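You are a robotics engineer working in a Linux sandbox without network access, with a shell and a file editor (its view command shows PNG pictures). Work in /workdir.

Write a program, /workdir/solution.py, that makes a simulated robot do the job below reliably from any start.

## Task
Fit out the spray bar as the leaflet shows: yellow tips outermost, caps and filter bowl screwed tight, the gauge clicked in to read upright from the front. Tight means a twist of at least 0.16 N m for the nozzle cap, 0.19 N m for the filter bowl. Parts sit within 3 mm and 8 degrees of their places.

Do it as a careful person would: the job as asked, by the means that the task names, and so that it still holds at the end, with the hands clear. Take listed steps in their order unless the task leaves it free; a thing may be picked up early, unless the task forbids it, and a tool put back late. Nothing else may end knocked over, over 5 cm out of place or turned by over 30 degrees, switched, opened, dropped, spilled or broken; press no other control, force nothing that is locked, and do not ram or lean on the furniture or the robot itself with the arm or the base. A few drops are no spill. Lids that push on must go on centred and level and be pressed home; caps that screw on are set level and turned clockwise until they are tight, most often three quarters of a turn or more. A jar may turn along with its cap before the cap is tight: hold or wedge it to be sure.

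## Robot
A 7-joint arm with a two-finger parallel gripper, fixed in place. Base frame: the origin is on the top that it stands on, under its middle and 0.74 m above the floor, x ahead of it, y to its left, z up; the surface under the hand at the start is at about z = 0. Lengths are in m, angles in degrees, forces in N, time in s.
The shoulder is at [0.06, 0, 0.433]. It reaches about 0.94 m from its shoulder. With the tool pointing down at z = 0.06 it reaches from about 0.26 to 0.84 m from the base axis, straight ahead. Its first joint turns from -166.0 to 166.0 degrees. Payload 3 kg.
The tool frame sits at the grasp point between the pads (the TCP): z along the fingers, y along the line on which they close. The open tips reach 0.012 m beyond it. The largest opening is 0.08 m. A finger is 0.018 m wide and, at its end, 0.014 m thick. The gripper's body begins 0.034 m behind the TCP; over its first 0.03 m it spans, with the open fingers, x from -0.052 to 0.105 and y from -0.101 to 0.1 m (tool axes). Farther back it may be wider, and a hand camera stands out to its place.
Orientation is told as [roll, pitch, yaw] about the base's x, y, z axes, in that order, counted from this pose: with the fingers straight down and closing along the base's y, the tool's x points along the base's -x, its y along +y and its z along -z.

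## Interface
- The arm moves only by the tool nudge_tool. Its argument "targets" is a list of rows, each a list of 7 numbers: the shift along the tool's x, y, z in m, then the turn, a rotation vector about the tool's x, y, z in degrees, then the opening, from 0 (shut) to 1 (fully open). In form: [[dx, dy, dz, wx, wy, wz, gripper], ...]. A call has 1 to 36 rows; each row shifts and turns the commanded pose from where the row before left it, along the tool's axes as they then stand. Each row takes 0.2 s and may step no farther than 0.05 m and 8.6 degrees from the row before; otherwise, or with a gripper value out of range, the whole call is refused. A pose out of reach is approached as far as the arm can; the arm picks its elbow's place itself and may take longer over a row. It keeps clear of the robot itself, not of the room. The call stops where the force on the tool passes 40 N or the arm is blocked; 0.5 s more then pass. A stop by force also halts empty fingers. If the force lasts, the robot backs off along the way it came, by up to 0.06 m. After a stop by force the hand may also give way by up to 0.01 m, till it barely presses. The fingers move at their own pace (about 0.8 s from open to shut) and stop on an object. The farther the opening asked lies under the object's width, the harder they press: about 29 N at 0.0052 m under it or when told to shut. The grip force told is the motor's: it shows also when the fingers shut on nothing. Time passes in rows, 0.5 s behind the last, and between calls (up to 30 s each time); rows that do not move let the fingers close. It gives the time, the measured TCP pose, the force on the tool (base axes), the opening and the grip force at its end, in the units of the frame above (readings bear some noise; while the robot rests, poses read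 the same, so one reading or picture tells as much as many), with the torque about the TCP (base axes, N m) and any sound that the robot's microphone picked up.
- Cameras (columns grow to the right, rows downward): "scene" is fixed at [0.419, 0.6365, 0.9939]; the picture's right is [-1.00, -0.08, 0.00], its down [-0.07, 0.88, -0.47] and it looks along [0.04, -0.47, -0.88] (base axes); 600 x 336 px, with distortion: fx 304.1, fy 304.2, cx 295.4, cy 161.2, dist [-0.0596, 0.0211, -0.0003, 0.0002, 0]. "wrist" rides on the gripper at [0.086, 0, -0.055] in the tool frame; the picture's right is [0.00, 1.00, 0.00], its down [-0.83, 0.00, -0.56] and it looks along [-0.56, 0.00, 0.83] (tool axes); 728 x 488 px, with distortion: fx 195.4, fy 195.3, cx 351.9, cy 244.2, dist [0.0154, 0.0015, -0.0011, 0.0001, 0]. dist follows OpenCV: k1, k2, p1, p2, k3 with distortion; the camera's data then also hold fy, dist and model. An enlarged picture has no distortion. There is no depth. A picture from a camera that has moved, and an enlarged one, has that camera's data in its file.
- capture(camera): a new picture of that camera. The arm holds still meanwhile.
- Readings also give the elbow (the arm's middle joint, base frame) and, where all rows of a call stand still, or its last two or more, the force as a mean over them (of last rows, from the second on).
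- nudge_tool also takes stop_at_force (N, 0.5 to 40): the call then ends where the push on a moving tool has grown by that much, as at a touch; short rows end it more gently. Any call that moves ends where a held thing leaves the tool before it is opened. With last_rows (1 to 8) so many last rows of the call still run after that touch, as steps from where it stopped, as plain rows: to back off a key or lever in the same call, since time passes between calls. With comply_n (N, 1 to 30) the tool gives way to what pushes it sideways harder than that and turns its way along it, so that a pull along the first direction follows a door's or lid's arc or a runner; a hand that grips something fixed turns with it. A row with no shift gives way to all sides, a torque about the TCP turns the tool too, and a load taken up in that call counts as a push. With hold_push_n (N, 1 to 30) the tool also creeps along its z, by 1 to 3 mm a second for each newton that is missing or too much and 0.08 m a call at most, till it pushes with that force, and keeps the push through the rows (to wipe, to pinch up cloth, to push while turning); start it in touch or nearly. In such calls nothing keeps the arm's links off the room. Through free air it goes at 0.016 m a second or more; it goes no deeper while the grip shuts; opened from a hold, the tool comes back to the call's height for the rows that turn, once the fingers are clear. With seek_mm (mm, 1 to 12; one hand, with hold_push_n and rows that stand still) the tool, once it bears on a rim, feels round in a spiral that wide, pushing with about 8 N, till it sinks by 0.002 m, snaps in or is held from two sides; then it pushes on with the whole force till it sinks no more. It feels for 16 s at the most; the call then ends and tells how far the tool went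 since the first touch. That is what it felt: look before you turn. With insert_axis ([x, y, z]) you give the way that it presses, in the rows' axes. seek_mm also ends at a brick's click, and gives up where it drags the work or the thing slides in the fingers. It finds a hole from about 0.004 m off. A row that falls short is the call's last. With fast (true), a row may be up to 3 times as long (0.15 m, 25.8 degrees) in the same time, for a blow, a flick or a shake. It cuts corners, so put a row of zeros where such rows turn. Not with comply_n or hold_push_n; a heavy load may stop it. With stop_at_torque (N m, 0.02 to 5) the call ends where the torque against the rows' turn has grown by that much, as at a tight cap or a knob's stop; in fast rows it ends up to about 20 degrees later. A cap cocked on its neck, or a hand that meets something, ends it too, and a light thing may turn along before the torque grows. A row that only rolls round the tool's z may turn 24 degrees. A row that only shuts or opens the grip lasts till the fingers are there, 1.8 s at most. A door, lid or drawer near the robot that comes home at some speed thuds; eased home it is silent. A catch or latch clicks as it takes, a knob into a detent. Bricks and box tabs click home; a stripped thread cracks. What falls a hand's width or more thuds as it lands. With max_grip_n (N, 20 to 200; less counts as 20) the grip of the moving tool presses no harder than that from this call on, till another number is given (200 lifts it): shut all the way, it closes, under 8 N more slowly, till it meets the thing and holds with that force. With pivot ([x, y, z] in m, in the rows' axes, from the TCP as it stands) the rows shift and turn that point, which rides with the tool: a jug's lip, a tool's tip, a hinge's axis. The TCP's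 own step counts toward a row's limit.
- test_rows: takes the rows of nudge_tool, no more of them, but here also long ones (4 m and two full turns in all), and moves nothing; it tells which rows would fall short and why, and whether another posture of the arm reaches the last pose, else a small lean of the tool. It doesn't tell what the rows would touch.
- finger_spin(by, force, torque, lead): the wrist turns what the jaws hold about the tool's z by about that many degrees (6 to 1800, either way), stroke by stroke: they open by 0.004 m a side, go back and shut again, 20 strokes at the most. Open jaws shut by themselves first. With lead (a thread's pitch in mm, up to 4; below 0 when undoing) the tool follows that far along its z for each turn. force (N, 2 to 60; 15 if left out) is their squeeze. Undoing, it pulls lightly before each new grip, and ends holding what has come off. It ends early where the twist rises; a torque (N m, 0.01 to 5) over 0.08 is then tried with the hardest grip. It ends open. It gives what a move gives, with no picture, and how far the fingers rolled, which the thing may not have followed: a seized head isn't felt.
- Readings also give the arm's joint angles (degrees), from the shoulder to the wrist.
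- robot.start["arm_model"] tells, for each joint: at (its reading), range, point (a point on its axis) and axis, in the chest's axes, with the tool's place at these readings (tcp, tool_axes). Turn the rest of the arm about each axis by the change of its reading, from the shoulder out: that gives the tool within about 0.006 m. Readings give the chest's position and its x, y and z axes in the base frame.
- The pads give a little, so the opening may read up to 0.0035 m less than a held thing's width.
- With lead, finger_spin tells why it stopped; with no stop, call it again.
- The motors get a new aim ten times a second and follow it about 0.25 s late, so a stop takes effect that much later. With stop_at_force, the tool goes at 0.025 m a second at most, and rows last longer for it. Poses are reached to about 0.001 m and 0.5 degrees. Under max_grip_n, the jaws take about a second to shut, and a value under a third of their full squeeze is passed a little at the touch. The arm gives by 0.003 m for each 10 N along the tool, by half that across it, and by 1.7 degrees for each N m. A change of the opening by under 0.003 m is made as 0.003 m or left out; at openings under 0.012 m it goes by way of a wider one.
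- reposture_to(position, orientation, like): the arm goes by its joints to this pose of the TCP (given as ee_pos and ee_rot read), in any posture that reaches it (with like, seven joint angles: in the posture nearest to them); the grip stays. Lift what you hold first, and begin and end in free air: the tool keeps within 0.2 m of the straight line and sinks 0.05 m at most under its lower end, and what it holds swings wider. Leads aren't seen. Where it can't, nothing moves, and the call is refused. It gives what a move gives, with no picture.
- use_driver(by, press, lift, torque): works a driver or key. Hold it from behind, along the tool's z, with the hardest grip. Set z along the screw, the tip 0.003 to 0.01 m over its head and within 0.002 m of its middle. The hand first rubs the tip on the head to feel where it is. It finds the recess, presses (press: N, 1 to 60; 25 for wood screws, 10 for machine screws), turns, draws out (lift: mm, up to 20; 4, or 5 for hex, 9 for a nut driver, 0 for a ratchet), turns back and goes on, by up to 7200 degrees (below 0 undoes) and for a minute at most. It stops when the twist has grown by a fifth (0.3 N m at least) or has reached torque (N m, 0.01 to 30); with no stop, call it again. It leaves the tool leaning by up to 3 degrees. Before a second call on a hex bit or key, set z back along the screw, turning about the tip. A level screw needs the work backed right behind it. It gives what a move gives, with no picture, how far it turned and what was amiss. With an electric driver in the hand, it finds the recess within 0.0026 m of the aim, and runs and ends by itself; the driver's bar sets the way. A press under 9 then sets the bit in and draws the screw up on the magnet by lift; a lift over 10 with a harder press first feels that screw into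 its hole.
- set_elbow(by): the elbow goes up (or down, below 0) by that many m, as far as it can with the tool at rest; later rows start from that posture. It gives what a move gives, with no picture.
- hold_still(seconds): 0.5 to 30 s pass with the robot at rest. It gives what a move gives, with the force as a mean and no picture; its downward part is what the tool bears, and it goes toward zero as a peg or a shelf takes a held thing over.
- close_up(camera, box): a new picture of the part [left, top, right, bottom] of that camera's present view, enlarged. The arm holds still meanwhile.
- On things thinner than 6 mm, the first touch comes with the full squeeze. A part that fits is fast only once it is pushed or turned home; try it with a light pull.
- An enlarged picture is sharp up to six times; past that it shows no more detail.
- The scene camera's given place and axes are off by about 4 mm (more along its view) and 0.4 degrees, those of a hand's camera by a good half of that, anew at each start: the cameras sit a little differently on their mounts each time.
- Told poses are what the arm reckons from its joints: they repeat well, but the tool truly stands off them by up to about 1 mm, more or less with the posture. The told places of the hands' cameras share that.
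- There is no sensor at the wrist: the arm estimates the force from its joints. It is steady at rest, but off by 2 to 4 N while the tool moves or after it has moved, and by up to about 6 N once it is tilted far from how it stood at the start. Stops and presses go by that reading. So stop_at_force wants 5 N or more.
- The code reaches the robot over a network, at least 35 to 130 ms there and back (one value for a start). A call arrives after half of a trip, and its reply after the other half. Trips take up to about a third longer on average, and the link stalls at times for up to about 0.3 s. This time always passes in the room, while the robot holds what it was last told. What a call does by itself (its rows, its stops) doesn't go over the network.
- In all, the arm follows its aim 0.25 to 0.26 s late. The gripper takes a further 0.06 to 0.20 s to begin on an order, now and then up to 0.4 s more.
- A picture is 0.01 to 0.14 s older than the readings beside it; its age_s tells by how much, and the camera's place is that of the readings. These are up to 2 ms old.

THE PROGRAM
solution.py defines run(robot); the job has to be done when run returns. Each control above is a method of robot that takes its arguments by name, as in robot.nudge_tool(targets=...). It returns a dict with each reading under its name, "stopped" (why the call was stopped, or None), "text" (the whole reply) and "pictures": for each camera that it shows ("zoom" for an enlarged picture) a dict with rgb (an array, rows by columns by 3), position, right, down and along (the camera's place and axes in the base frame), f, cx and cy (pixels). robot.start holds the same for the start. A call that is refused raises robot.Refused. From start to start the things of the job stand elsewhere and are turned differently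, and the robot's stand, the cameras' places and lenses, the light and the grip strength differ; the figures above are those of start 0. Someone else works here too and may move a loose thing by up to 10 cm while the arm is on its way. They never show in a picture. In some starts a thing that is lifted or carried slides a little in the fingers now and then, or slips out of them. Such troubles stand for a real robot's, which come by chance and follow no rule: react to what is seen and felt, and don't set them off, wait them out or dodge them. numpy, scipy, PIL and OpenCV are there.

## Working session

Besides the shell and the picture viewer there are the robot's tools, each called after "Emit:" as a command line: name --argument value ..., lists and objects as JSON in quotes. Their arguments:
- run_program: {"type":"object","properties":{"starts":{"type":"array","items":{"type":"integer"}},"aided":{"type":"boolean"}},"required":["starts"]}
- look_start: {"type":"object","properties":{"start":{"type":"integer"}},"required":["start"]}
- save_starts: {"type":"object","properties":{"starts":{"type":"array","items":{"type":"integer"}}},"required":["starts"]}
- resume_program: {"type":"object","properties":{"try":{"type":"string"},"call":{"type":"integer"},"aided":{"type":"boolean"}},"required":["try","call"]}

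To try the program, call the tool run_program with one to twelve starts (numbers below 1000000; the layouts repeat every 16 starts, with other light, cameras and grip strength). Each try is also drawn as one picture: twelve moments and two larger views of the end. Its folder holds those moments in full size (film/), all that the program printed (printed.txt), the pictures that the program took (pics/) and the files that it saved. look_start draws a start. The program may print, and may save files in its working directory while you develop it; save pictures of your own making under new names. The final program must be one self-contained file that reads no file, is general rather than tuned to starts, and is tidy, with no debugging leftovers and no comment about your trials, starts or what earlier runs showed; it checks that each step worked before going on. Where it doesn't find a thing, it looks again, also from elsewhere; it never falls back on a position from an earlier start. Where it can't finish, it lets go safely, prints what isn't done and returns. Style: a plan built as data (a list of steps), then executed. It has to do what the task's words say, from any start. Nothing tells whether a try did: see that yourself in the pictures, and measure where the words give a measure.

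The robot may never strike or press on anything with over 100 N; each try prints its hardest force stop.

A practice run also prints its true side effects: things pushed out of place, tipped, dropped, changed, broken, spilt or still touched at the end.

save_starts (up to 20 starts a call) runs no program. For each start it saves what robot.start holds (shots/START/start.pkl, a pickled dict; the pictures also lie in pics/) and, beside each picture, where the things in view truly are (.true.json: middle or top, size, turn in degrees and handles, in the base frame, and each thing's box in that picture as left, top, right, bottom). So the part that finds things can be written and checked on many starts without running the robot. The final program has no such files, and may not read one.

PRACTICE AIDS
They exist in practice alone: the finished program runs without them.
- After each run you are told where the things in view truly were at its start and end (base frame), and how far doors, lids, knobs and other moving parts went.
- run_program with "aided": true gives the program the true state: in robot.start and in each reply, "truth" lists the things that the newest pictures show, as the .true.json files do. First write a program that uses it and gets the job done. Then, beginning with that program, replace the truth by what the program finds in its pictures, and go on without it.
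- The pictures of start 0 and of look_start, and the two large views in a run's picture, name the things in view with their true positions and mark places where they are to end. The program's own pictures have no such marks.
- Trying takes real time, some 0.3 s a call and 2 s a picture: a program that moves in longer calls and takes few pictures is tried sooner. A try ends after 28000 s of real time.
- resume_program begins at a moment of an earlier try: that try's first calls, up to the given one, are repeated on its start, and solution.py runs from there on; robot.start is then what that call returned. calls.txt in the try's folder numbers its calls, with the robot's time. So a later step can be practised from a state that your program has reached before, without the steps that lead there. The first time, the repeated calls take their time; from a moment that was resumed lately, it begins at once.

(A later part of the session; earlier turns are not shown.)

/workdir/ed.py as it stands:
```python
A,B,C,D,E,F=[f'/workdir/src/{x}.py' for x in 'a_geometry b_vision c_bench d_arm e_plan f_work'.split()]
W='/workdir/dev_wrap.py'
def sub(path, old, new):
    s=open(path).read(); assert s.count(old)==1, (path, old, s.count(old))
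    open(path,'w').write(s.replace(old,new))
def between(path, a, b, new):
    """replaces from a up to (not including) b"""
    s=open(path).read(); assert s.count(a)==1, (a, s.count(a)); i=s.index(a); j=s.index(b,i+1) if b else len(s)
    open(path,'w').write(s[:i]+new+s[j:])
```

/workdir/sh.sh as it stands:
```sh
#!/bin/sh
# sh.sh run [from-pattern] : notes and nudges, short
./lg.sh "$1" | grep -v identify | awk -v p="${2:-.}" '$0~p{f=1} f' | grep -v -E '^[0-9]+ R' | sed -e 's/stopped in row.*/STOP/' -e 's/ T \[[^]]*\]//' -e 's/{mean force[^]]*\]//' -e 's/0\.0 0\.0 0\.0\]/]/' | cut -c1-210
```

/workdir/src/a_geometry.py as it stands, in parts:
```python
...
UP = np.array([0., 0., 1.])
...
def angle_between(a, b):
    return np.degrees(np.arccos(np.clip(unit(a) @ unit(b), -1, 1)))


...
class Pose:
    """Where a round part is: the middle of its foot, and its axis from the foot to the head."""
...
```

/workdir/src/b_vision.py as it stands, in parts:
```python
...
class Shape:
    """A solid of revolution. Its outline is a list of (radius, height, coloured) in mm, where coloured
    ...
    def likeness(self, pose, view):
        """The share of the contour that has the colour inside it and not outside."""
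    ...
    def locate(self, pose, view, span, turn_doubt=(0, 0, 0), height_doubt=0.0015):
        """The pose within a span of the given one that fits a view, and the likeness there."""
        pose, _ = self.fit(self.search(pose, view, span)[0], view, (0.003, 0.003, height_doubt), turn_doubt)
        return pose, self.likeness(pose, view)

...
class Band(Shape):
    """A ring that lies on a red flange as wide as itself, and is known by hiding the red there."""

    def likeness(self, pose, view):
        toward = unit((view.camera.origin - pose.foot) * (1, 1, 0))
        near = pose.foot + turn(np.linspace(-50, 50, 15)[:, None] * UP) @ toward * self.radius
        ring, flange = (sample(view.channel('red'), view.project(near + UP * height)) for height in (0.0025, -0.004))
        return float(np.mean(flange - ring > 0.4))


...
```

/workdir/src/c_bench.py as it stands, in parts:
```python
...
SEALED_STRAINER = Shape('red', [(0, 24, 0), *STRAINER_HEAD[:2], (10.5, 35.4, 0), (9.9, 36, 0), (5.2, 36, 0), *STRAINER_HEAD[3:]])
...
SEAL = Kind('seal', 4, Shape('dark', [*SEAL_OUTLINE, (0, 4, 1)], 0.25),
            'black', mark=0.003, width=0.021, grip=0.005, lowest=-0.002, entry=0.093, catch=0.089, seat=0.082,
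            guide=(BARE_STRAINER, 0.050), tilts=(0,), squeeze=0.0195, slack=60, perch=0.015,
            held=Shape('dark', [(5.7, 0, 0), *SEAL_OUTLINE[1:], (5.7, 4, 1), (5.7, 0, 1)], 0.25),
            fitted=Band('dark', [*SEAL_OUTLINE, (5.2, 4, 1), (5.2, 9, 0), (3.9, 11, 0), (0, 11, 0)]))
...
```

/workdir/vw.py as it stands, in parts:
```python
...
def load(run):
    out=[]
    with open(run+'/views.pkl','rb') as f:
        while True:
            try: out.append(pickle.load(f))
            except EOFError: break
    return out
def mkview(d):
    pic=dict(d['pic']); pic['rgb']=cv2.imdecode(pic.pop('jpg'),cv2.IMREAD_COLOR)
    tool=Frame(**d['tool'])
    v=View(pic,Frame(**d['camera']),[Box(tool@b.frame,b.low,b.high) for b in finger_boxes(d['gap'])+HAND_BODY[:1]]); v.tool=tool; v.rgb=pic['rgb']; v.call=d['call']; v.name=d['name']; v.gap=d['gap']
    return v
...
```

```bash
cd /workdir; cat lib.py; cat > sealset.py <<'E'
import glob, pickle, sys
from vw import *
out=[]
for run in sorted(glob.glob('runs/04[1-9]_*')+glob.glob('runs/05[2489]_*')):
    try: D=load(run)
    except Exception as e: continue
    last=None
    for d in D:
        if 'pic' in d: last=d; continue
        o=np.array(d['shape'][1])
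        if last is not None and d['fit']==last['call'] and len(o)==9 and abs(o[-1,1]-11)<1e-6 and d['shape'][0]=='dark':
            L=last['truth']; L=L.get('things',[]) if isinstance(L,dict) else (L or [])
            L=[t for t in L if 'centre' in t]
            if not L: continue
            p=np.array(last['point'])
            seals=[t for t in L if 'seal' in t['name'] and np.linalg.norm(np.array(t['centre'])-p)<0.016]
            strs=[t for t in L if 'strainer' in t['name'] and np.linalg.norm((np.array(t['centre'])-p)[:2])<0.01]
            over=[t['name'] for t in L if ('tip' in t['name'] or 'cap' in t['name']) and np.linalg.norm((np.array(t['centre'])-p)[:2])<0.01]
            out.append(dict(run=run,view={k:v for k,v in last.items() if k!='truth'},seal=seals[0] if seals else None,strainer=strs[0] if strs else None,over=over,fit=d))
            last=None
pickle.dump(out,open('sealset.pkl','wb'))
print(len(out), sum(o['seal'] is None for o in out), sum(o['seal'] is not None and o['seal'].get('tilt',0)>8 for o in out))
E
python sealset.py
```

```text
import glob
for _f in sorted(glob.glob('/workdir/src/*.py')): exec(compile(open(_f).read(), _f, 'exec'))
from tools import save, montage
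import pickle, json, time
504 89 164
```

```bash
cd /workdir; cat > sealev.py <<'E'
from vw import *
S=pickle.load(open('sealset.pkl','rb'))
rows=[]
for i,o in enumerate(S):
    if o['over'] or o['strainer'] is None: continue
    v=mkview(o['view']); p=np.array(o['view']['point']); exp=Pose(np.r_[p[:2],0.082],UP)
    pose,like=SEAL.fitted.locate(exp,v,0.003,(3,3,0),0.0015)
    off=pose.foot-exp.foot
    placed= like>0.8 and angle_between(pose.axis,UP)<8 and np.hypot(*off[:2])<0.005 and abs(off[2])<0.0045
    s=o['seal']
    cls='none' if s is None else ('good' if s.get('tilt',0)<6 and abs(s['centre'][2]-0.084)<0.0012 else 'bad')
    sp,sl=SEALED_STRAINER.locate(Pose(np.r_[p[:2],0.05],UP),v,0.003,(0,0,0),0.0005)
    dark=Shape.likeness(SEAL.fitted,pose,v)
    # ring likeness at the strainer's own place
    ring=Pose(sp.foot+UP*0.032,UP)
    rl=SEAL.fitted.likeness(ring,v); dl=Shape.likeness(SEAL.fitted,ring,v)
    ang=angle_between(v.camera.origin-p,UP)
    rows.append((i,cls,placed,like,off[2]*1e3,angle_between(pose.axis,UP),dark,sl,np.hypot(*(sp.foot-pose.foot)[:2])*1e3,rl,dl,ang,o['run'][5:],o['view']['call'],None if s is None else (s.get('tilt'),round(s['centre'][2]*1e3,1))))
pickle.dump(rows,open('sealrows.pkl','wb'))
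for c in ('good','bad','none'):
    R=[r for r in rows if r[1]==c]; print(c,len(R),'placed',sum(r[2] for r in R))
    A=np.array([r[3:12] for r in R])
    print('   like dz tilt dark sealedlike gap ringlike darkring ang')
    for q in (0,2,10,50,90,98,100): print('  ',q,np.round(np.percentile(A,q,axis=0),2))
print('false accept')
for r in rows:
    if r[1]!='good' and r[2]: print(r[0],r[1],np.round(r[3:12],2),r[12:])
print('false reject')
for r in rows:
    if r[1]=='good' and not r[2]: print(r[0],r[1],np.round(r[3:12],2),r[12:])
E
time python sealev.py
```

```text
good 251 placed 245
   like dz tilt dark sealedlike gap ringlike darkring ang
   0 [ 0.   -1.02  0.03  0.63  0.76  0.25  0.07  0.74 12.85]
   2 [ 0.47 -0.24  0.12  0.9   0.79  0.53  0.87  0.89 15.18]
   10 [ 1.    0.19  0.28  0.91  0.88  0.85  1.    0.91 32.13]
   50 [ 1.    0.91  1.32  0.94  0.91  1.3   1.    0.94 42.15]
   90 [ 1.    1.95  2.25  1.    0.92  1.84  1.    0.99 46.21]
   98 [ 1.    2.52  3.03  1.    0.93  2.22  1.    1.   53.28]
   100 [ 1.    2.82  3.97  1.    1.    2.76  1.    1.   96.05]
bad 164 placed 6
   like dz tilt dark sealedlike gap ringlike darkring ang
   0 [ 0.   -2.01  0.09  0.34  0.09  0.02  0.    0.13  4.48]
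   2 [ 0.   -1.18  0.23  0.38  0.36  0.05  0.    0.2  18.04]
   10 [ 0.   -0.84  0.71  0.49  0.44  0.14  0.    0.37 31.53]
   50 [ 0.    0.45  1.86  0.61  0.58  0.82  0.    0.6  42.25]
   90 [ 0.4   1.83  3.46  0.7   0.77  5.51  0.85  0.68 43.61]
   98 [ 1.    3.35  4.53  0.92  0.91  6.37  1.    0.94 45.86]
   100 [ 1.    5.34  8.63  1.    0.93  6.76  1.    1.   53.41]
none 87 placed 0
   like dz tilt dark sealedlike gap ringlike darkring ang
   0 [ 0.   -4.16  0.02  0.08  0.13  0.03  0.    0.    2.7 ]
   2 [ 0.   -3.08  0.04  0.15  0.15  0.05  0.    0.08  4.2 ]
   10 [ 0.   -2.95  0.11  0.33  0.52  0.09  0.    0.34 33.18]
   50 [ 0.   -1.2   0.56  0.44  0.54  0.32  0.    0.45 40.57]
   90 [ 0.   -0.1   1.97  0.57  0.59  1.42  0.    0.56 43.7 ]
   98 [ 0.    0.43  3.66  0.62  0.64  5.37  0.    0.58 43.92]
   100 [ 0.    1.66 10.45  0.82  0.84  5.5   0.07  0.61 44.14]
false accept
0 bad [ 1.    2.17  2.24  0.92  0.91  1.86  1.    0.94 41.93] ('041_start0', 1634, (180, 84.0))
3 bad [ 1.    1.99  2.3   0.92  0.92  2.03  1.    0.93 41.38] ('041_start0', 2512, (180, 84.0))
85 bad [ 1.    1.43  2.32  0.92  0.92  1.69  1.    0.96 42.97] ('044_start112', 914, (180, 84.0))
95 bad [ 1.    0.55  1.26  0.9   0.89  1.04  1.    0.89 40.41] ('044_start114', 311, (180, 84.0))
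101 bad [ 1.    0.23  0.32  0.93  0.88  1.08  1.    0.92 43.05] ('044_start116', 253, (180, 84.0))
375 bad [ 0.93  4.14  3.9   0.72  0.68  1.37  1.    0.51 23.18] ('059_start253', 688, (134, 91.0))
false reject
58 good [ 0.    1.95  3.08  1.    0.79  0.7   0.93  1.   15.18] ('043_start104', 469, (0, 84.0))
63 good [ 0.    1.9   0.67  1.    0.79  0.47  0.07  1.   13.89] ('043_start106', 457, (0, 84.0))
96 good [ 0.47  1.05  0.41  1.    0.77  0.25  0.87  1.   12.85] ('044_start114', 442, (0, 84.0))
203 good [ 0.47  0.94  1.75  1.    0.76  0.41  0.87  1.   13.86] ('047_start136', 483, (0, 84.0))
212 good [ 0.07  1.03  0.58  1.    0.78  0.28  0.8   1.   13.74] ('047_start138', 458, (0, 84.0))
237 good [ 0.07  1.91  1.92  1.    0.77  0.53  0.87  1.   13.38] ('052_start218', 467, (0, 84.0))
real	0m33.234s
user	0m32.796s
sys	0m0.415s
```

```bash
cd /workdir; python - <<'E'
import pickle,numpy as np
rows=pickle.load(open('sealrows.pkl','rb'))
for r in rows:
    if r[1]=='good' and r[6]<0.88: print(r[0],r[1],np.round(r[3:12],2),r[12:])
print()
for r in rows:
    if r[1]!='good' and (r[6]>0.72 or r[3]>0.6): print(r[0],r[1],np.round(r[3:12],2),r[12:])
print()
for r in rows:
    if '257' in r[12]: print(r[0],r[1],r[2],np.round(r[3:12],2),r[12:])
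E
sed -n 560,572p runs/059_start257/log.txt | cut -c1-200
```

```text
93 good [ 1.    0.6   0.87  0.73  1.    2.76  1.    0.76 96.05] ('044_start113', 446, (0, 84.0))
103 good [ 1.    0.36  2.21  0.63  0.91  0.44  1.    0.74 51.02] ('044_start116', 477, (0, 84.0))

0 bad [ 1.    2.17  2.24  0.92  0.91  1.86  1.    0.94 41.93] ('041_start0', 1634, (180, 84.0))
2 bad [ 0.8   1.24  3.18  1.    0.8   0.8   1.    1.   20.65] ('041_start0', 2508, (180, 84.0))
3 bad [ 1.    1.99  2.3   0.92  0.92  2.03  1.    0.93 41.38] ('041_start0', 2512, (180, 84.0))
85 bad [ 1.    1.43  2.32  0.92  0.92  1.69  1.    0.96 42.97] ('044_start112', 914, (180, 84.0))
90 none [ 0.   -2.05  3.34  0.82  0.4   5.11  0.    0.08  4.62] ('044_start113', 184, None)
95 bad [ 1.    0.55  1.26  0.9   0.89  1.04  1.    0.89 40.41] ('044_start114', 311, (180, 84.0))
100 bad [ 0.67  0.99  4.12  1.    0.77  0.76  1.    1.   19.14] ('044_start116', 249, (180, 84.0))
101 bad [ 1.    0.23  0.32  0.93  0.88  1.08  1.    0.92 43.05] ('044_start116', 253, (180, 84.0))
125 bad [ 0.    3.49  3.62  0.78  0.62  2.71  0.27  0.53 19.38] ('045_start119', 212, (22, 90.0))
353 bad [ 0.   -0.43  1.14  0.78  0.62  0.08  0.    0.77 43.16] ('059_start253', 233, (90, 92.0))
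375 bad [ 0.93  4.14  3.9   0.72  0.68  1.37  1.    0.51 23.18] ('059_start253', 688, (134, 91.0))
386 bad [ 0.73  0.81  1.47  0.52  0.72  0.96  0.73  0.55 45.87] ('059_start254', 386, (46, 91.0))
429 bad [ 1.    5.34  7.8   0.68  0.71  0.33  0.    0.46 18.88] ('059_start255', 756, (32, 91.0))
450 bad [ 0.73 -0.52  3.3   0.52  0.93  0.66  1.    0.47 43.05] ('059_start257', 500, (47, 91.0))
483 bad [ 0.67 -0.86  4.67  0.41  0.77  1.41  0.33  0.52 41.95] ('059_start258', 449, (45, 91.0))
485 bad [ 0.93  4.52  8.63  0.56  0.44  2.08  0.87  0.44 32.88] ('059_start258', 541, (49, 91.0))
486 bad [ 0.73 -0.82  1.33  0.51  0.48  2.65  0.8   0.41 40.84] ('059_start258', 544, (49, 91.0))
487 bad [ 0.73 -0.88  1.62  0.5   0.5   2.67  0.8   0.41 41.57] ('059_start258', 547, (49, 91.0))

432 bad False [ 0.    0.54  0.78  0.61  0.55  0.24  0.    0.6  53.41] ('059_start257', 182, (38, 91.0))
433 bad False [ 0.    0.27  1.55  0.63  0.57  0.16  0.    0.64 42.41] ('059_start257', 185, (38, 91.0))
434 bad False [ 0.    0.32  1.6   0.61  0.56  0.21  0.    0.62 43.14] ('059_start257', 188, (38, 91.0))
435 bad False [ 0.    0.94  2.99  0.6   0.65  0.53  0.    0.59 43.06] ('059_start257', 199, (37, 91.0))
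436 none False [ 0.   -0.56  0.73  0.42  0.59  0.25  0.    0.41 43.5 ] ('059_start257', 220, None)
437 none False [ 0.   -2.4   0.51  0.46  0.54  0.46  0.    0.53 40.17] ('059_start257', 230, None)
438 bad False [ 0.    1.25  0.4   0.71  0.49  1.04  0.    0.69 41.07] ('059_start257', 266, (46, 91.0))
439 bad False [ 0.    2.68  1.75  0.57  0.53  2.03  0.07  0.58 42.14] ('059_start257', 269, (46, 91.0))
440 bad False [ 0.    2.06  1.66  0.57  0.53  1.7   0.13  0.57 43.15] ('059_start257', 272, (46, 91.0))
441 bad False [ 0.   -0.08  0.13  0.58  0.48  0.16  0.    0.61 43.22] ('059_start257', 283, (46, 91.0))
442 bad False [ 0.33  1.58  0.87  0.59  0.61  1.37  0.47  0.55 43.46] ('059_start257', 294, (46, 91.0))
443 bad False [ 0.    0.66  2.65  0.61  0.47  0.29  0.    0.61 43.48] ('059_start257', 306, (45, 91.0))
444 none False [ 0.   -2.53  0.42  0.48  0.59  0.41  0.    0.55 43.31] ('059_start257', 327, None)
445 none False [ 0.   -2.3   0.65  0.46  0.53  0.56  0.    0.56 39.84] ('059_start257', 337, None)
446 none False [ 0.   -2.56  0.17  0.48  0.55  0.31  0.    0.55 40.34] ('059_start257', 365, None)
447 good True [ 1.    1.52  1.56  0.92  0.93  1.72  1.    0.94 43.18] ('059_start257', 400, (0, 84.0))
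448 bad False [ 0.   -0.46  0.92  0.42  0.72  4.05  1.    0.29 32.81] ('059_start257', 494, (47, 91.0))
449 bad False [ 0.   -0.7   1.34  0.39  0.92  6.16  1.    0.45 42.09] ('059_start257', 497, (47, 91.0))
450 bad False [ 0.73 -0.52  3.3   0.52  0.93  0.66  1.    0.47 43.05] ('059_start257', 500, (47, 91.0))
451 bad False [ 0.47  1.52  1.93  0.59  0.53  2.69  0.73  0.25 43.6 ] ('059_start257', 566, (45, 91.0))
452 bad False [ 0.4   1.8   1.59  0.6   0.55  2.89  0.67  0.26 42.2 ] ('059_start257', 569, (45, 91.0))
453 bad False [ 0.4   1.33  1.41  0.6   0.52  2.59  0.67  0.25 43.  ] ('059_start257', 572, (45, 91.0))
454 none False [ 0.    0.    0.91  0.56  0.58  0.14  0.    0.55 43.46] ('059_start257', 593, None)
455 bad False [ 0.    1.29  1.93  0.63  0.53  0.9   0.    0.62 42.36] ('059_start257', 636, (40, 91.0))
456 bad False [ 0.    1.92  3.21  0.65  0.52  1.2   0.    0.69 42.24] ('059_start257', 639, (40, 91.0))
457 bad False [ 0.    1.57  3.17  0.66  0.51  1.01  0.    0.66 43.21] ('059_start257', 642, (40, 91.0))
458 none False [ 0.   -2.71  0.31  0.52  0.56  0.41  0.    0.55 43.12] ('059_start257', 663, None)
459 good True [ 1.    0.92  1.72  0.91  0.92  1.43  1.    0.92 42.58] ('059_start257', 706, (0, 84.0))
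460 bad False [ 0.    0.72  1.8   0.55  0.59  0.45  0.    0.54 43.37] ('059_start257', 799, (38, 91.0))
461 bad False [ 0.    0.58  2.01  0.56  0.58  0.35  0.    0.57 42.27] ('059_start257', 802, (38, 91.0))
462 bad False [ 0.    0.46  1.72  0.56  0.58  0.3   0.    0.56 42.92] ('059_start257', 805, (38, 91.0))
463 none False [ 0.   -2.95  0.28  0.4   0.61  0.3   0.    0.38 42.95] ('059_start257', 826, None)
464 bad False [ 0.    0.5   3.37  0.62  0.41  0.22  0.    0.63 42.14] ('059_start257', 869, (46, 91.0))
465 bad False [ 0.   -0.11  1.71  0.63  0.5   0.1   0.    0.65 42.33] ('059_start257', 872, (46, 91.0))
466 bad False [0.000e+00 3.000e-02 1.760e+00 6.500e-01 5.100e-01 2.200e-01 0.000e+00
 6.300e-01 4.321e+01] ('059_start257', 875, (46, 91.0))
467 none False [ 0.   -3.12  0.08  0.4   0.61  0.23  0.    0.36 43.3 ] ('059_start257', 896, None)
468 good True [ 1.    1.62  1.97  0.93  0.92  1.98  1.    0.93 42.11] ('059_start257', 938, (0, 84.0))
494 close_up
  # locate SdarkP[395.8, -297.6, 82.0]->(P[395.1, -297.6, 81.5]ax[-0.012, -0.01, 1.0] 0) TRUE seal d[0.9, 0.7, 4.0] tilt 47 yaw 156.0
495 reposture_to {'position': [0.396, -0.298, 0.128], 'orientation': [0.0, 0.0, -40.0], 'like': [-41.519, 22.737, 0.007, 144.96, 0.002, 12.307, -1.523]} -> 568.0 [0.3961, -0.2978, 0.128] [0.2, 0.0, -4
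497 close_up
  # locate SdarkP[395.8, -297.6, 82.0]->(P[394.0, -296.6, 81.3]ax[-0.007, -0.023, 1.0] 0) TRUE seal d[2.0, -0.3, 4.2] tilt 47 yaw 156.0
  # > lift_off (sealP[395.8, -297.6, 82.0])
498 reposture_to {'position': [0.396, -0.298, 0.125], 'orientation': [0.0, 0.0, -40.0], 'like': [-41.519, 23.282, 0.007, 144.808, 0.002, 11.915, -1.523]} -> 575.4 [0.3961, -0.298, 0.1247] [0.2, 0.1, -
500 close_up
  # locate SdarkP[395.8, -297.6, 82.0]->(P[398.2, -300.0, 81.6]ax[0.008, -0.053, 0.999] 0.867) TRUE seal d[-2.2, 3.3, 3.9] tilt 47 yaw 156.0
  # > fit (strainer port 3)
  # > search (strainer)
  # choose (strainer port 3) -> (strainerP[733.7, -199.3, -1.2] Way(at [733.7, -199.3, 35.8] h340 l-0 hov[0.0, 0.0, 73.0] c0.01 q[-16.0, 53.0, 0.0, 86.0, -0.0, 40.0, 4.0])) 9.3s
  # > take (strainerP[733.7, -199.3, -1.2] Way(at [733.7, -199.3, 35.8] h340 l-0 hov[0.0, 0.0, 73.0] c0.01 q[-16.0, 53.0, 0.0, 86.0, -0.0, 40.0, 4.0]))
```

```bash
cd /workdir; python - <<'E'
from ed import *
sub(B,'''    """A ring that lies on a red flange as wide as itself, and is known by hiding the red there."""''','''    """A ring that lies on a red flange as wide as itself. Besides by its contour, it is known by hiding the red there."""''')
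sub(B,"        return float(np.mean(flange - ring > 0.4))","        return min(float(np.mean(flange - ring > 0.4)), super().likeness(pose, view))")
E
grep -n "class Band" -A8 src/b_vision.py; ./sh.sh runs/059_start248 | grep -E "^  # (>|!!|choose|OFFSET)" | grep -v -E "look_at|recover|search" | cut -c1-170 | tail -120
```

```text
248:class Band(Shape):
249-    """A ring that lies on a red flange as wide as itself. Besides by its contour, it is known by hiding the red there."""
250-
251-    def likeness(self, pose, view):
252-        toward = unit((view.camera.origin - pose.foot) * (1, 1, 0))
253-        near = pose.foot + turn(np.linspace(-50, 50, 15)[:, None] * UP) @ toward * self.radius
254-        ring, flange = (sample(view.channel('red'), view.project(near + UP * height)) for height in (0.0025, -0.004))
255-        return min(float(np.mean(flange - ring > 0.4)), super().likeness(pose, view))
256-
  # !! TROUBLE in put the seal is not in its place
  # > inspect (seal port 2)
  # choose (seal port 2) -> (sealP[480.0 319.7 0.0] Way(at [480.0 319.7 13.2] h90 l-0 hov[0.0 0.0 72.0] c0.11 q[37.0 36.0 0.0 127.0 -0.0 16.0 -53.0])) 6.1s
  # > take (sealP[480.0 319.7 0.0] Way(at [480.0 319.7 13.2] h90 l-0 hov[0.0 0.0 72.0] c0.11 q[37.0 36.0 0.0 127.0 -0.0 16.0 -53.0]))
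  # > put (port 2 Way(at [492.5 138.7 96.9] h50 l0 hov[3.0 4.0 27.0] c0.07 q[18.0 24.0 0.0 143.0 0.0 13.0 -32.0]))
  # !! TROUBLE in measure_load the seal was not seen in the fingers
  # > set_down ()
  # > lower (Way(at [479.9 319.7 15.0] h60 l0 hov[0.0 0.0 72.0] c0.05 q[37.0 36.0 0.0 128.0 0.0 16.0 -23.0]) [0.48 0.32 0.0])
  # > inspect (seal port 2)
  # choose (seal port 2) -> (sealP[770.0 439.0 1.1] Way(at [768.8 438.5 16.2] h200 l-40 hov[0.0 0.0 71.0] c1.82 q[42.0 76.0 -15.0 65.0 2.0 1.0 -158.0])) 5.0s
  # > take (sealP[770.0 439.0 1.1] Way(at [768.8 438.5 16.2] h200 l-40 hov[0.0 0.0 71.0] c1.82 q[42.0 76.0 -15.0 65.0 2.0 1.0 -158.0]))
  # !! TROUBLE in take the seal is no longer where it was
  # > inspect (seal port 2)
  # choose (seal port 2) -> (sealP[756.8 426.5 10.2] Way(at [755.3 425.7 23.1] h30 l30 hov[0.0 0.0 62.0] c0.08 q[32.0 70.0 -1.0 70.0 -0.0 10.0 2.0])) 5.4s
  # > take (sealP[756.8 426.5 10.2] Way(at [755.3 425.7 23.1] h30 l30 hov[0.0 0.0 62.0] c0.08 q[32.0 70.0 -1.0 70.0 -0.0 10.0 2.0]))
  # > put (port 2 Way(at [491.4 139.6 92.4] h330 l30 hov[0.0 0.0 27.0] c0.32 q[77.0 43.0 -45.0 151.0 0.0 -14.0 73.0]))
  # > fit (strainer port 3)
  # choose (strainer port 3) -> (strainerP[457.3 421.8 -1.4] Way(at [457.3 421.8 35.6] h50 l-0 hov[0.0 0.0 73.0] c0.01 q[47.0 38.0 0.0 118.0 -0.0 24.0 -3.0])) 6.8s
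  # > take (strainerP[457.3 421.8 -1.4] Way(at [457.3 421.8 35.6] h50 l-0 hov[0.0 0.0 73.0] c0.01 q[47.0 38.0 0.0 118.0 -0.0 24.0 -3.0]))
  # > put (port 3 Way(at [448.8 93.1 87.5] h10 l0 hov[5.0 1.0 40.0] c0.01 q[13.0 19.0 0.0 153.0 -0.0 8.0 3.0]))
  # > fit (seal port 3)
  # choose (seal port 3) -> (filter elementP[397.1 134.0 -0.8] Way(at [397.1 134.0 48.6] h120 l-0 hov[0.0 0.0 73.0] c0.21 q[22.0 18.0 0.0 160.0 0.0 3.0 -98.0])) 35.7s
  # > take (filter elementP[397.1 134.0 -0.8] Way(at [397.1 134.0 48.6] h120 l-0 hov[0.0 0.0 73.0] c0.21 q[22.0 18.0 0.0 160.0 0.0 3.0 -98.0]))
  # > set_down ()
  # > lower (Way(at [480.3 320.2 49.8] h40 l0 hov[0.0 0.0 72.0] c0.01 q[37.0 31.0 0.0 129.0 -0.0 20.0 -3.0]) [0.48 0.32 0.0])
  # choose (seal port 3) -> (sealP[457.7 176.5 2.3]ax[-0.133 0.193 0.972] Way(at [457.0 177.7 16.1] h130 l-30 hov[0.0 0.0 70.0] c2.29 q[83.0 45.0 -44.0 146.0 -9.0 3.0 -74
  # > take (sealP[457.7 176.5 2.3]ax[-0.133 0.193 0.972] Way(at [457.0 177.7 16.1] h130 l-30 hov[0.0 0.0 70.0] c2.29 q[83.0 45.0 -44.0 146.0 -9.0 3.0 -74.0]))
  # !! TROUBLE in take the way to the seal is not free
  # > inspect (seal port 3)
  # choose (seal port 3) -> (filter bowlP[373.2 250.6 -0.2] Way(at [373.2 250.6 43.2] h40 l-0 hov[0.0 0.0 72.0] c0.00 q[39.0 22.0 0.0 153.0 0.0 6.0 -1.0])) 38.3s
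  # > take (filter bowlP[373.2 250.6 -0.2] Way(at [373.2 250.6 43.2] h40 l-0 hov[0.0 0.0 72.0] c0.00 q[39.0 22.0 0.0 153.0 0.0 6.0 -1.0]))
  # > set_down ()
  # > lower (Way(at [379.7 259.7 43.6] h40 l-0 hov[0.0 0.0 72.0] c0.00 q[39.0 22.0 0.0 151.0 0.0 7.0 -1.0]) [0.38 0.26 0.0])
  # > inspect (seal port 3)
  # choose (seal port 3) -> (filter bowlP[380.0 259.9 0.0] Way(at [381.3 261.0 42.9] h40 l-30 hov[0.0 0.0 72.0] c0.01 q[40.0 29.0 -0.0 130.0 -0.0 51.0 -1.0])) 31.0s
  # > take (filter bowlP[380.0 259.9 0.0] Way(at [381.3 261.0 42.9] h40 l-30 hov[0.0 0.0 72.0] c0.01 q[40.0 29.0 -0.0 130.0 -0.0 51.0 -1.0]))
  # > set_down ()
  # > lower (Way(at [381.8 261.5 42.8] h40 l-30 hov[0.0 0.0 72.0] c0.01 q[40.0 29.0 -0.0 130.0 -0.0 51.0 -1.0]) [0.38 0.26 0.0])
  # > inspect (seal port 3)
  # choose (seal port 3) -> (filter bowlP[380.6 259.3 0.0] Way(at [380.6 259.3 43.4] h10 l-0 hov[0.0 0.0 72.0] c0.06 q[39.0 22.0 0.0 151.0 0.0 7.0 29.0])) 30.8s
  # > take (filter bowlP[380.6 259.3 0.0] Way(at [380.6 259.3 43.4] h10 l-0 hov[0.0 0.0 72.0] c0.06 q[39.0 22.0 0.0 151.0 0.0 7.0 29.0]))
  # > set_down ()
  # > lower (Way(at [379.8 259.8 43.4] h40 l-0 hov[0.0 0.0 72.0] c0.00 q[39.0 22.0 0.0 151.0 -0.0 7.0 -1.0]) [0.38 0.26 0.0])
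  # > inspect (seal port 3)
  # choose (seal port 3) -> (filter bowlP[380.2 260.0 0.0] Way(at [380.2 260.0 43.4] h70 l-0 hov[0.0 0.0 72.0] c0.06 q[39.0 22.0 0.0 151.0 0.0 7.0 -31.0])) 33.9s
  # > take (filter bowlP[380.2 260.0 0.0] Way(at [380.2 260.0 43.4] h70 l-0 hov[0.0 0.0 72.0] c0.06 q[39.0 22.0 0.0 151.0 0.0 7.0 -31.0]))
  # > set_down ()
  # > lower (Way(at [379.4 259.5 44.3] h40 l-0 hov[0.0 0.0 72.0] c0.00 q[39.0 22.0 0.0 151.0 -0.0 7.0 -1.0]) [0.38 0.26 0.0])
  # > inspect (seal port 3)
  # choose (seal port 3) -> (filter bowlP[380.1 260.0 0.0] Way(at [381.4 262.3 42.2] h60 l-50 hov[0.0 0.0 72.0] c0.11 q[50.0 40.0 -5.0 114.0 -9.0 75.0 -10.0])) 33.2s
  # > take (filter bowlP[380.1 260.0 0.0] Way(at [381.4 262.3 42.2] h60 l-50 hov[0.0 0.0 72.0] c0.11 q[50.0 40.0 -5.0 114.0 -9.0 75.0 -10.0]))
  # > set_down ()
  # > lower (Way(at [381.0 261.7 42.1] h60 l-50 hov[0.0 0.0 72.0] c0.11 q[50.0 40.0 -5.0 114.0 -9.0 74.0 -9.0]) [0.38 0.26 0.0])
  # > inspect (seal port 3)
  # choose (seal port 3) -> (filter bowlP[380.2 259.2 0.0] Way(at [380.2 259.2 43.4] h340 l-0 hov[0.0 0.0 72.0] c0.12 q[39.0 22.0 0.0 151.0 0.0 7.0 59.0])) 44.2s
  # > take (filter bowlP[380.2 259.2 0.0] Way(at [380.2 259.2 43.4] h340 l-0 hov[0.0 0.0 72.0] c0.12 q[39.0 22.0 0.0 151.0 0.0 7.0 59.0]))
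  # > set_down ()
  # > lower (Way(at [380.0 260.0 43.7] h40 l0 hov[0.0 0.0 72.0] c0.00 q[39.0 22.0 0.0 151.0 0.0 7.0 -1.0]) [0.38 0.26 0.0])
  # > inspect (seal port 3)
  # choose (seal port 3) -> (filter bowlP[380.6 260.7 0.0] Way(at [380.6 260.7 43.4] h100 l-0 hov[0.0 0.0 72.0] c0.12 q[39.0 22.0 0.0 151.0 0.0 7.0 -61.0])) 42.8s
  # > take (filter bowlP[380.6 260.7 0.0] Way(at [380.6 260.7 43.4] h100 l-0 hov[0.0 0.0 72.0] c0.12 q[39.0 22.0 0.0 151.0 0.0 7.0 -61.0]))
  # > set_down ()
  # > lower (Way(at [380.4 260.3 44.2] h40 l-0 hov[0.0 0.0 72.0] c0.00 q[39.0 22.0 -0.0 151.0 -0.0 8.0 -1.0]) [0.38 0.26 0.0])
  # > inspect (seal port 3)
  # choose (seal port 3) -> (filter bowlP[379.6 259.5 0.0] Way(at [381.3 259.8 42.9] h10 l-30 hov[0.0 0.0 72.0] c0.15 q[30.0 29.0 4.0 132.0 14.0 48.0 13.0])) 43.1s
  # > take (filter bowlP[379.6 259.5 0.0] Way(at [381.3 259.8 42.9] h10 l-30 hov[0.0 0.0 72.0] c0.15 q[30.0 29.0 4.0 132.0 14.0 48.0 13.0]))
  # > set_down ()
  # > lower (Way(at [380.7 260.6 42.8] h40 l-30 hov[0.0 0.0 72.0] c0.01 q[40.0 29.0 -0.0 130.0 -0.0 51.0 -1.0]) [0.38 0.26 0.0])
  # > inspect (seal port 3)
  # choose (seal port 3) -> (filter bowlP[379.8 260.0 0.0] Way(at [379.8 260.0 43.4] h310 l-0 hov[0.0 0.0 72.0] c0.18 q[39.0 22.0 0.0 151.0 0.0 7.0 89.0])) 43.0s
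  # > take (filter bowlP[379.8 260.0 0.0] Way(at [379.8 260.0 43.4] h310 l-0 hov[0.0 0.0 72.0] c0.18 q[39.0 22.0 0.0 151.0 0.0 7.0 89.0]))
  # > set_down ()
  # > lower (Way(at [380.0 260.0 43.7] h40 l0 hov[0.0 0.0 72.0] c0.00 q[39.0 22.0 0.0 151.0 0.0 6.0 -1.0]) [0.38 0.26 0.0])
  # > inspect (seal port 3)
  # choose (seal port 3) -> (filter bowlP[380.4 259.8 0.0] Way(at [380.4 259.8 43.4] h130 l-0 hov[0.0 0.0 72.0] c0.18 q[39.0 22.0 0.0 151.0 0.0 7.0 -91.0])) 43.8s
  # > take (filter bowlP[380.4 259.8 0.0] Way(at [380.4 259.8 43.4] h130 l-0 hov[0.0 0.0 72.0] c0.18 q[39.0 22.0 0.0 151.0 0.0 7.0 -91.0]))
  # > set_down ()
  # > lower (Way(at [380.1 260.0 44.2] h40 l-0 hov[0.0 0.0 72.0] c0.00 q[39.0 22.0 0.0 151.0 -0.0 7.0 -1.0]) [0.38 0.26 0.0])
  # > inspect (seal port 3)
  # choose (seal port 3) -> (filter bowlP[380.0 259.3 0.0] Way(at [380.3 261.0 42.9] h80 l-30 hov[0.0 0.0 72.0] c0.22 q[53.0 28.0 -8.0 134.0 -19.0 45.0 -19.0])) 47.1s
  # > take (filter bowlP[380.0 259.3 0.0] Way(at [380.3 261.0 42.9] h80 l-30 hov[0.0 0.0 72.0] c0.22 q[53.0 28.0 -8.0 134.0 -19.0 45.0 -19.0]))
  # > set_down ()
  # > lower (Way(at [381.3 261.1 42.5] h40 l-30 hov[0.0 0.0 72.0] c0.01 q[40.0 30.0 -0.0 130.0 -0.0 51.0 -1.0]) [0.38 0.26 0.0])
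  # > inspect (seal port 3)
  # choose (seal port 3) -> (filter bowlP[380.0 260.1 0.0] Way(at [380.0 260.1 43.4] h160 l-0 hov[0.0 0.0 72.0] c0.24 q[39.0 22.0 0.0 151.0 0.0 7.0 -121.0])) 45.7s
  # > take (filter bowlP[380.0 260.1 0.0] Way(at [380.0 260.1 43.4] h160 l-0 hov[0.0 0.0 72.0] c0.24 q[39.0 22.0 0.0 151.0 0.0 7.0 -121.0]))
  # > set_down ()
  # > lower (Way(at [379.9 259.9 43.8] h40 l-0 hov[0.0 0.0 72.0] c0.00 q[39.0 22.0 -0.0 151.0 -0.0 7.0 -1.0]) [0.38 0.26 0.0])
  # > inspect (seal port 3)
  # choose (seal port 3) -> (filter bowlP[379.9 259.6 0.0] Way(at [379.9 259.6 43.4] h190 l-0 hov[0.0 0.0 72.0] c0.30 q[39.0 22.0 0.0 151.0 0.0 7.0 -151.0])) 39.9s
  # > take (filter bowlP[379.9 259.6 0.0] Way(at [379.9 259.6 43.4] h190 l-0 hov[0.0 0.0 72.0] c0.30 q[39.0 22.0 0.0 151.0 0.0 7.0 -151.0]))
  # > set_down ()
  # > lower (Way(at [379.9 259.9 43.6] h40 l-0 hov[0.0 0.0 72.0] c0.00 q[39.0 22.0 -0.0 151.0 -0.0 7.0 -1.0]) [0.38 0.26 0.0])
  # > inspect (seal port 3)
  # choose (seal port 3) -> (filter bowlP[379.6 259.5 0.0] Way(at [381.2 258.9 42.9] h340 l-30 hov[0.0 0.0 72.0] c0.32 q[18.0 27.0 14.0 137.0 27.0 39.0 26.0])) 36.1s
  # > take (filter bowlP[379.6 259.5 0.0] Way(at [381.2 258.9 42.9] h340 l-30 hov[0.0 0.0 72.0] c0.32 q[18.0 27.0 14.0 137.0 27.0 39.0 26.0]))
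  # > set_down ()
  # > lower (Way(at [381.2 261.0 42.7] h40 l-30 hov[0.0 0.0 72.0] c0.01 q[40.0 29.0 -0.0 130.0 -0.0 51.0 -1.0]) [0.38 0.26 0.0])
  # > inspect (seal port 3)
  # choose (seal port 3) -> (filter bowlP[380.3 260.1 0.0] Way(at [380.3 260.1 43.4] h230 l-0 hov[0.0 0.0 72.0] c0.34 q[39.0 22.0 0.0 151.0 0.0 7.0 -191.0])) 37.1s
  # > take (filter bowlP[380.3 260.1 0.0] Way(at [380.3 260.1 43.4] h230 l-0 hov[0.0 0.0 72.0] c0.34 q[39.0 22.0 0.0 151.0 0.0 7.0 -191.0]))
  # > set_down ()
  # > lower (Way(at [380.2 260.2 43.0] h40 l-0 hov[0.0 0.0 72.0] c0.00 q[39.0 22.0 0.0 151.0 -0.0 7.0 -1.0]) [0.38 0.26 0.0])
  # > inspect (seal port 3)
  # choose (seal port 3) -> (filter bowlP[380.2 259.4 0.0] Way(at [380.5 257.8 42.9] h100 l30 hov[0.0 0.0 72.0] c0.37 q[-28.0 42.0 48.0 155.0 1.0 -7.0 -89.0])) 33.2s
  # > take (filter bowlP[380.2 259.4 0.0] Way(at [380.5 257.8 42.9] h100 l30 hov[0.0 0.0 72.0] c0.37 q[-28.0 42.0 48.0 155.0 1.0 -7.0 -89.0]))
  # > set_down ()
  # > lower (Way(at [380.4 257.9 43.5] h100 l30 hov[0.0 0.0 72.0] c0.37 q[-27.0 42.0 48.0 155.0 1.0 -7.0 -88.0]) [0.38 0.26 0.0])
  # > inspect (seal port 3)
  # choose (seal port 3) -> (filter bowlP[380.0 259.8 0.0] Way(at [380.9 261.3 42.9] h240 l30 hov[0.0 0.0 72.0] c0.38 q[44.0 29.0 -2.0 131.0 -10.0 49.0 -189.0])) 40.3s
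  # > take (filter bowlP[380.0 259.8 0.0] Way(at [380.9 261.3 42.9] h240 l30 hov[0.0 0.0 72.0] c0.38 q[44.0 29.0 -2.0 131.0 -10.0 49.0 -189.0]))
  # > set_down ()
  # > lower (Way(at [380.5 257.3 42.8] h100 l30 hov[0.0 0.0 72.0] c0.37 q[-28.0 42.0 48.0 155.0 1.0 -7.0 -89.0]) [0.38 0.26 0.0])
  # > inspect (seal port 3)
  # choose (seal port 3) -> (filter bowlP[379.9 260.2 0.0] Way(at [381.6 260.4 42.9] h190 l30 hov[0.0 0.0 72.0] c0.39 q[31.0 29.0 4.0 132.0 14.0 48.0 -167.0])) 40.7s
  # > take (filter bowlP[379.9 260.2 0.0] Way(at [381.6 260.4 42.9] h190 l30 hov[0.0 0.0 72.0] c0.39 q[31.0 29.0 4.0 132.0 14.0 48.0 -167.0]))
  # > set_down ()
  # > lower (Way(at [380.3 258.4 40.7] h100 l30 hov[0.0 0.0 72.0] c0.36 q[-27.0 42.0 48.0 155.0 0.0 -7.0 -89.0]) [0.38 0.26 0.0])
  # !! TROUBLE in fit the way to the seal is not free
  # > retire ()
```

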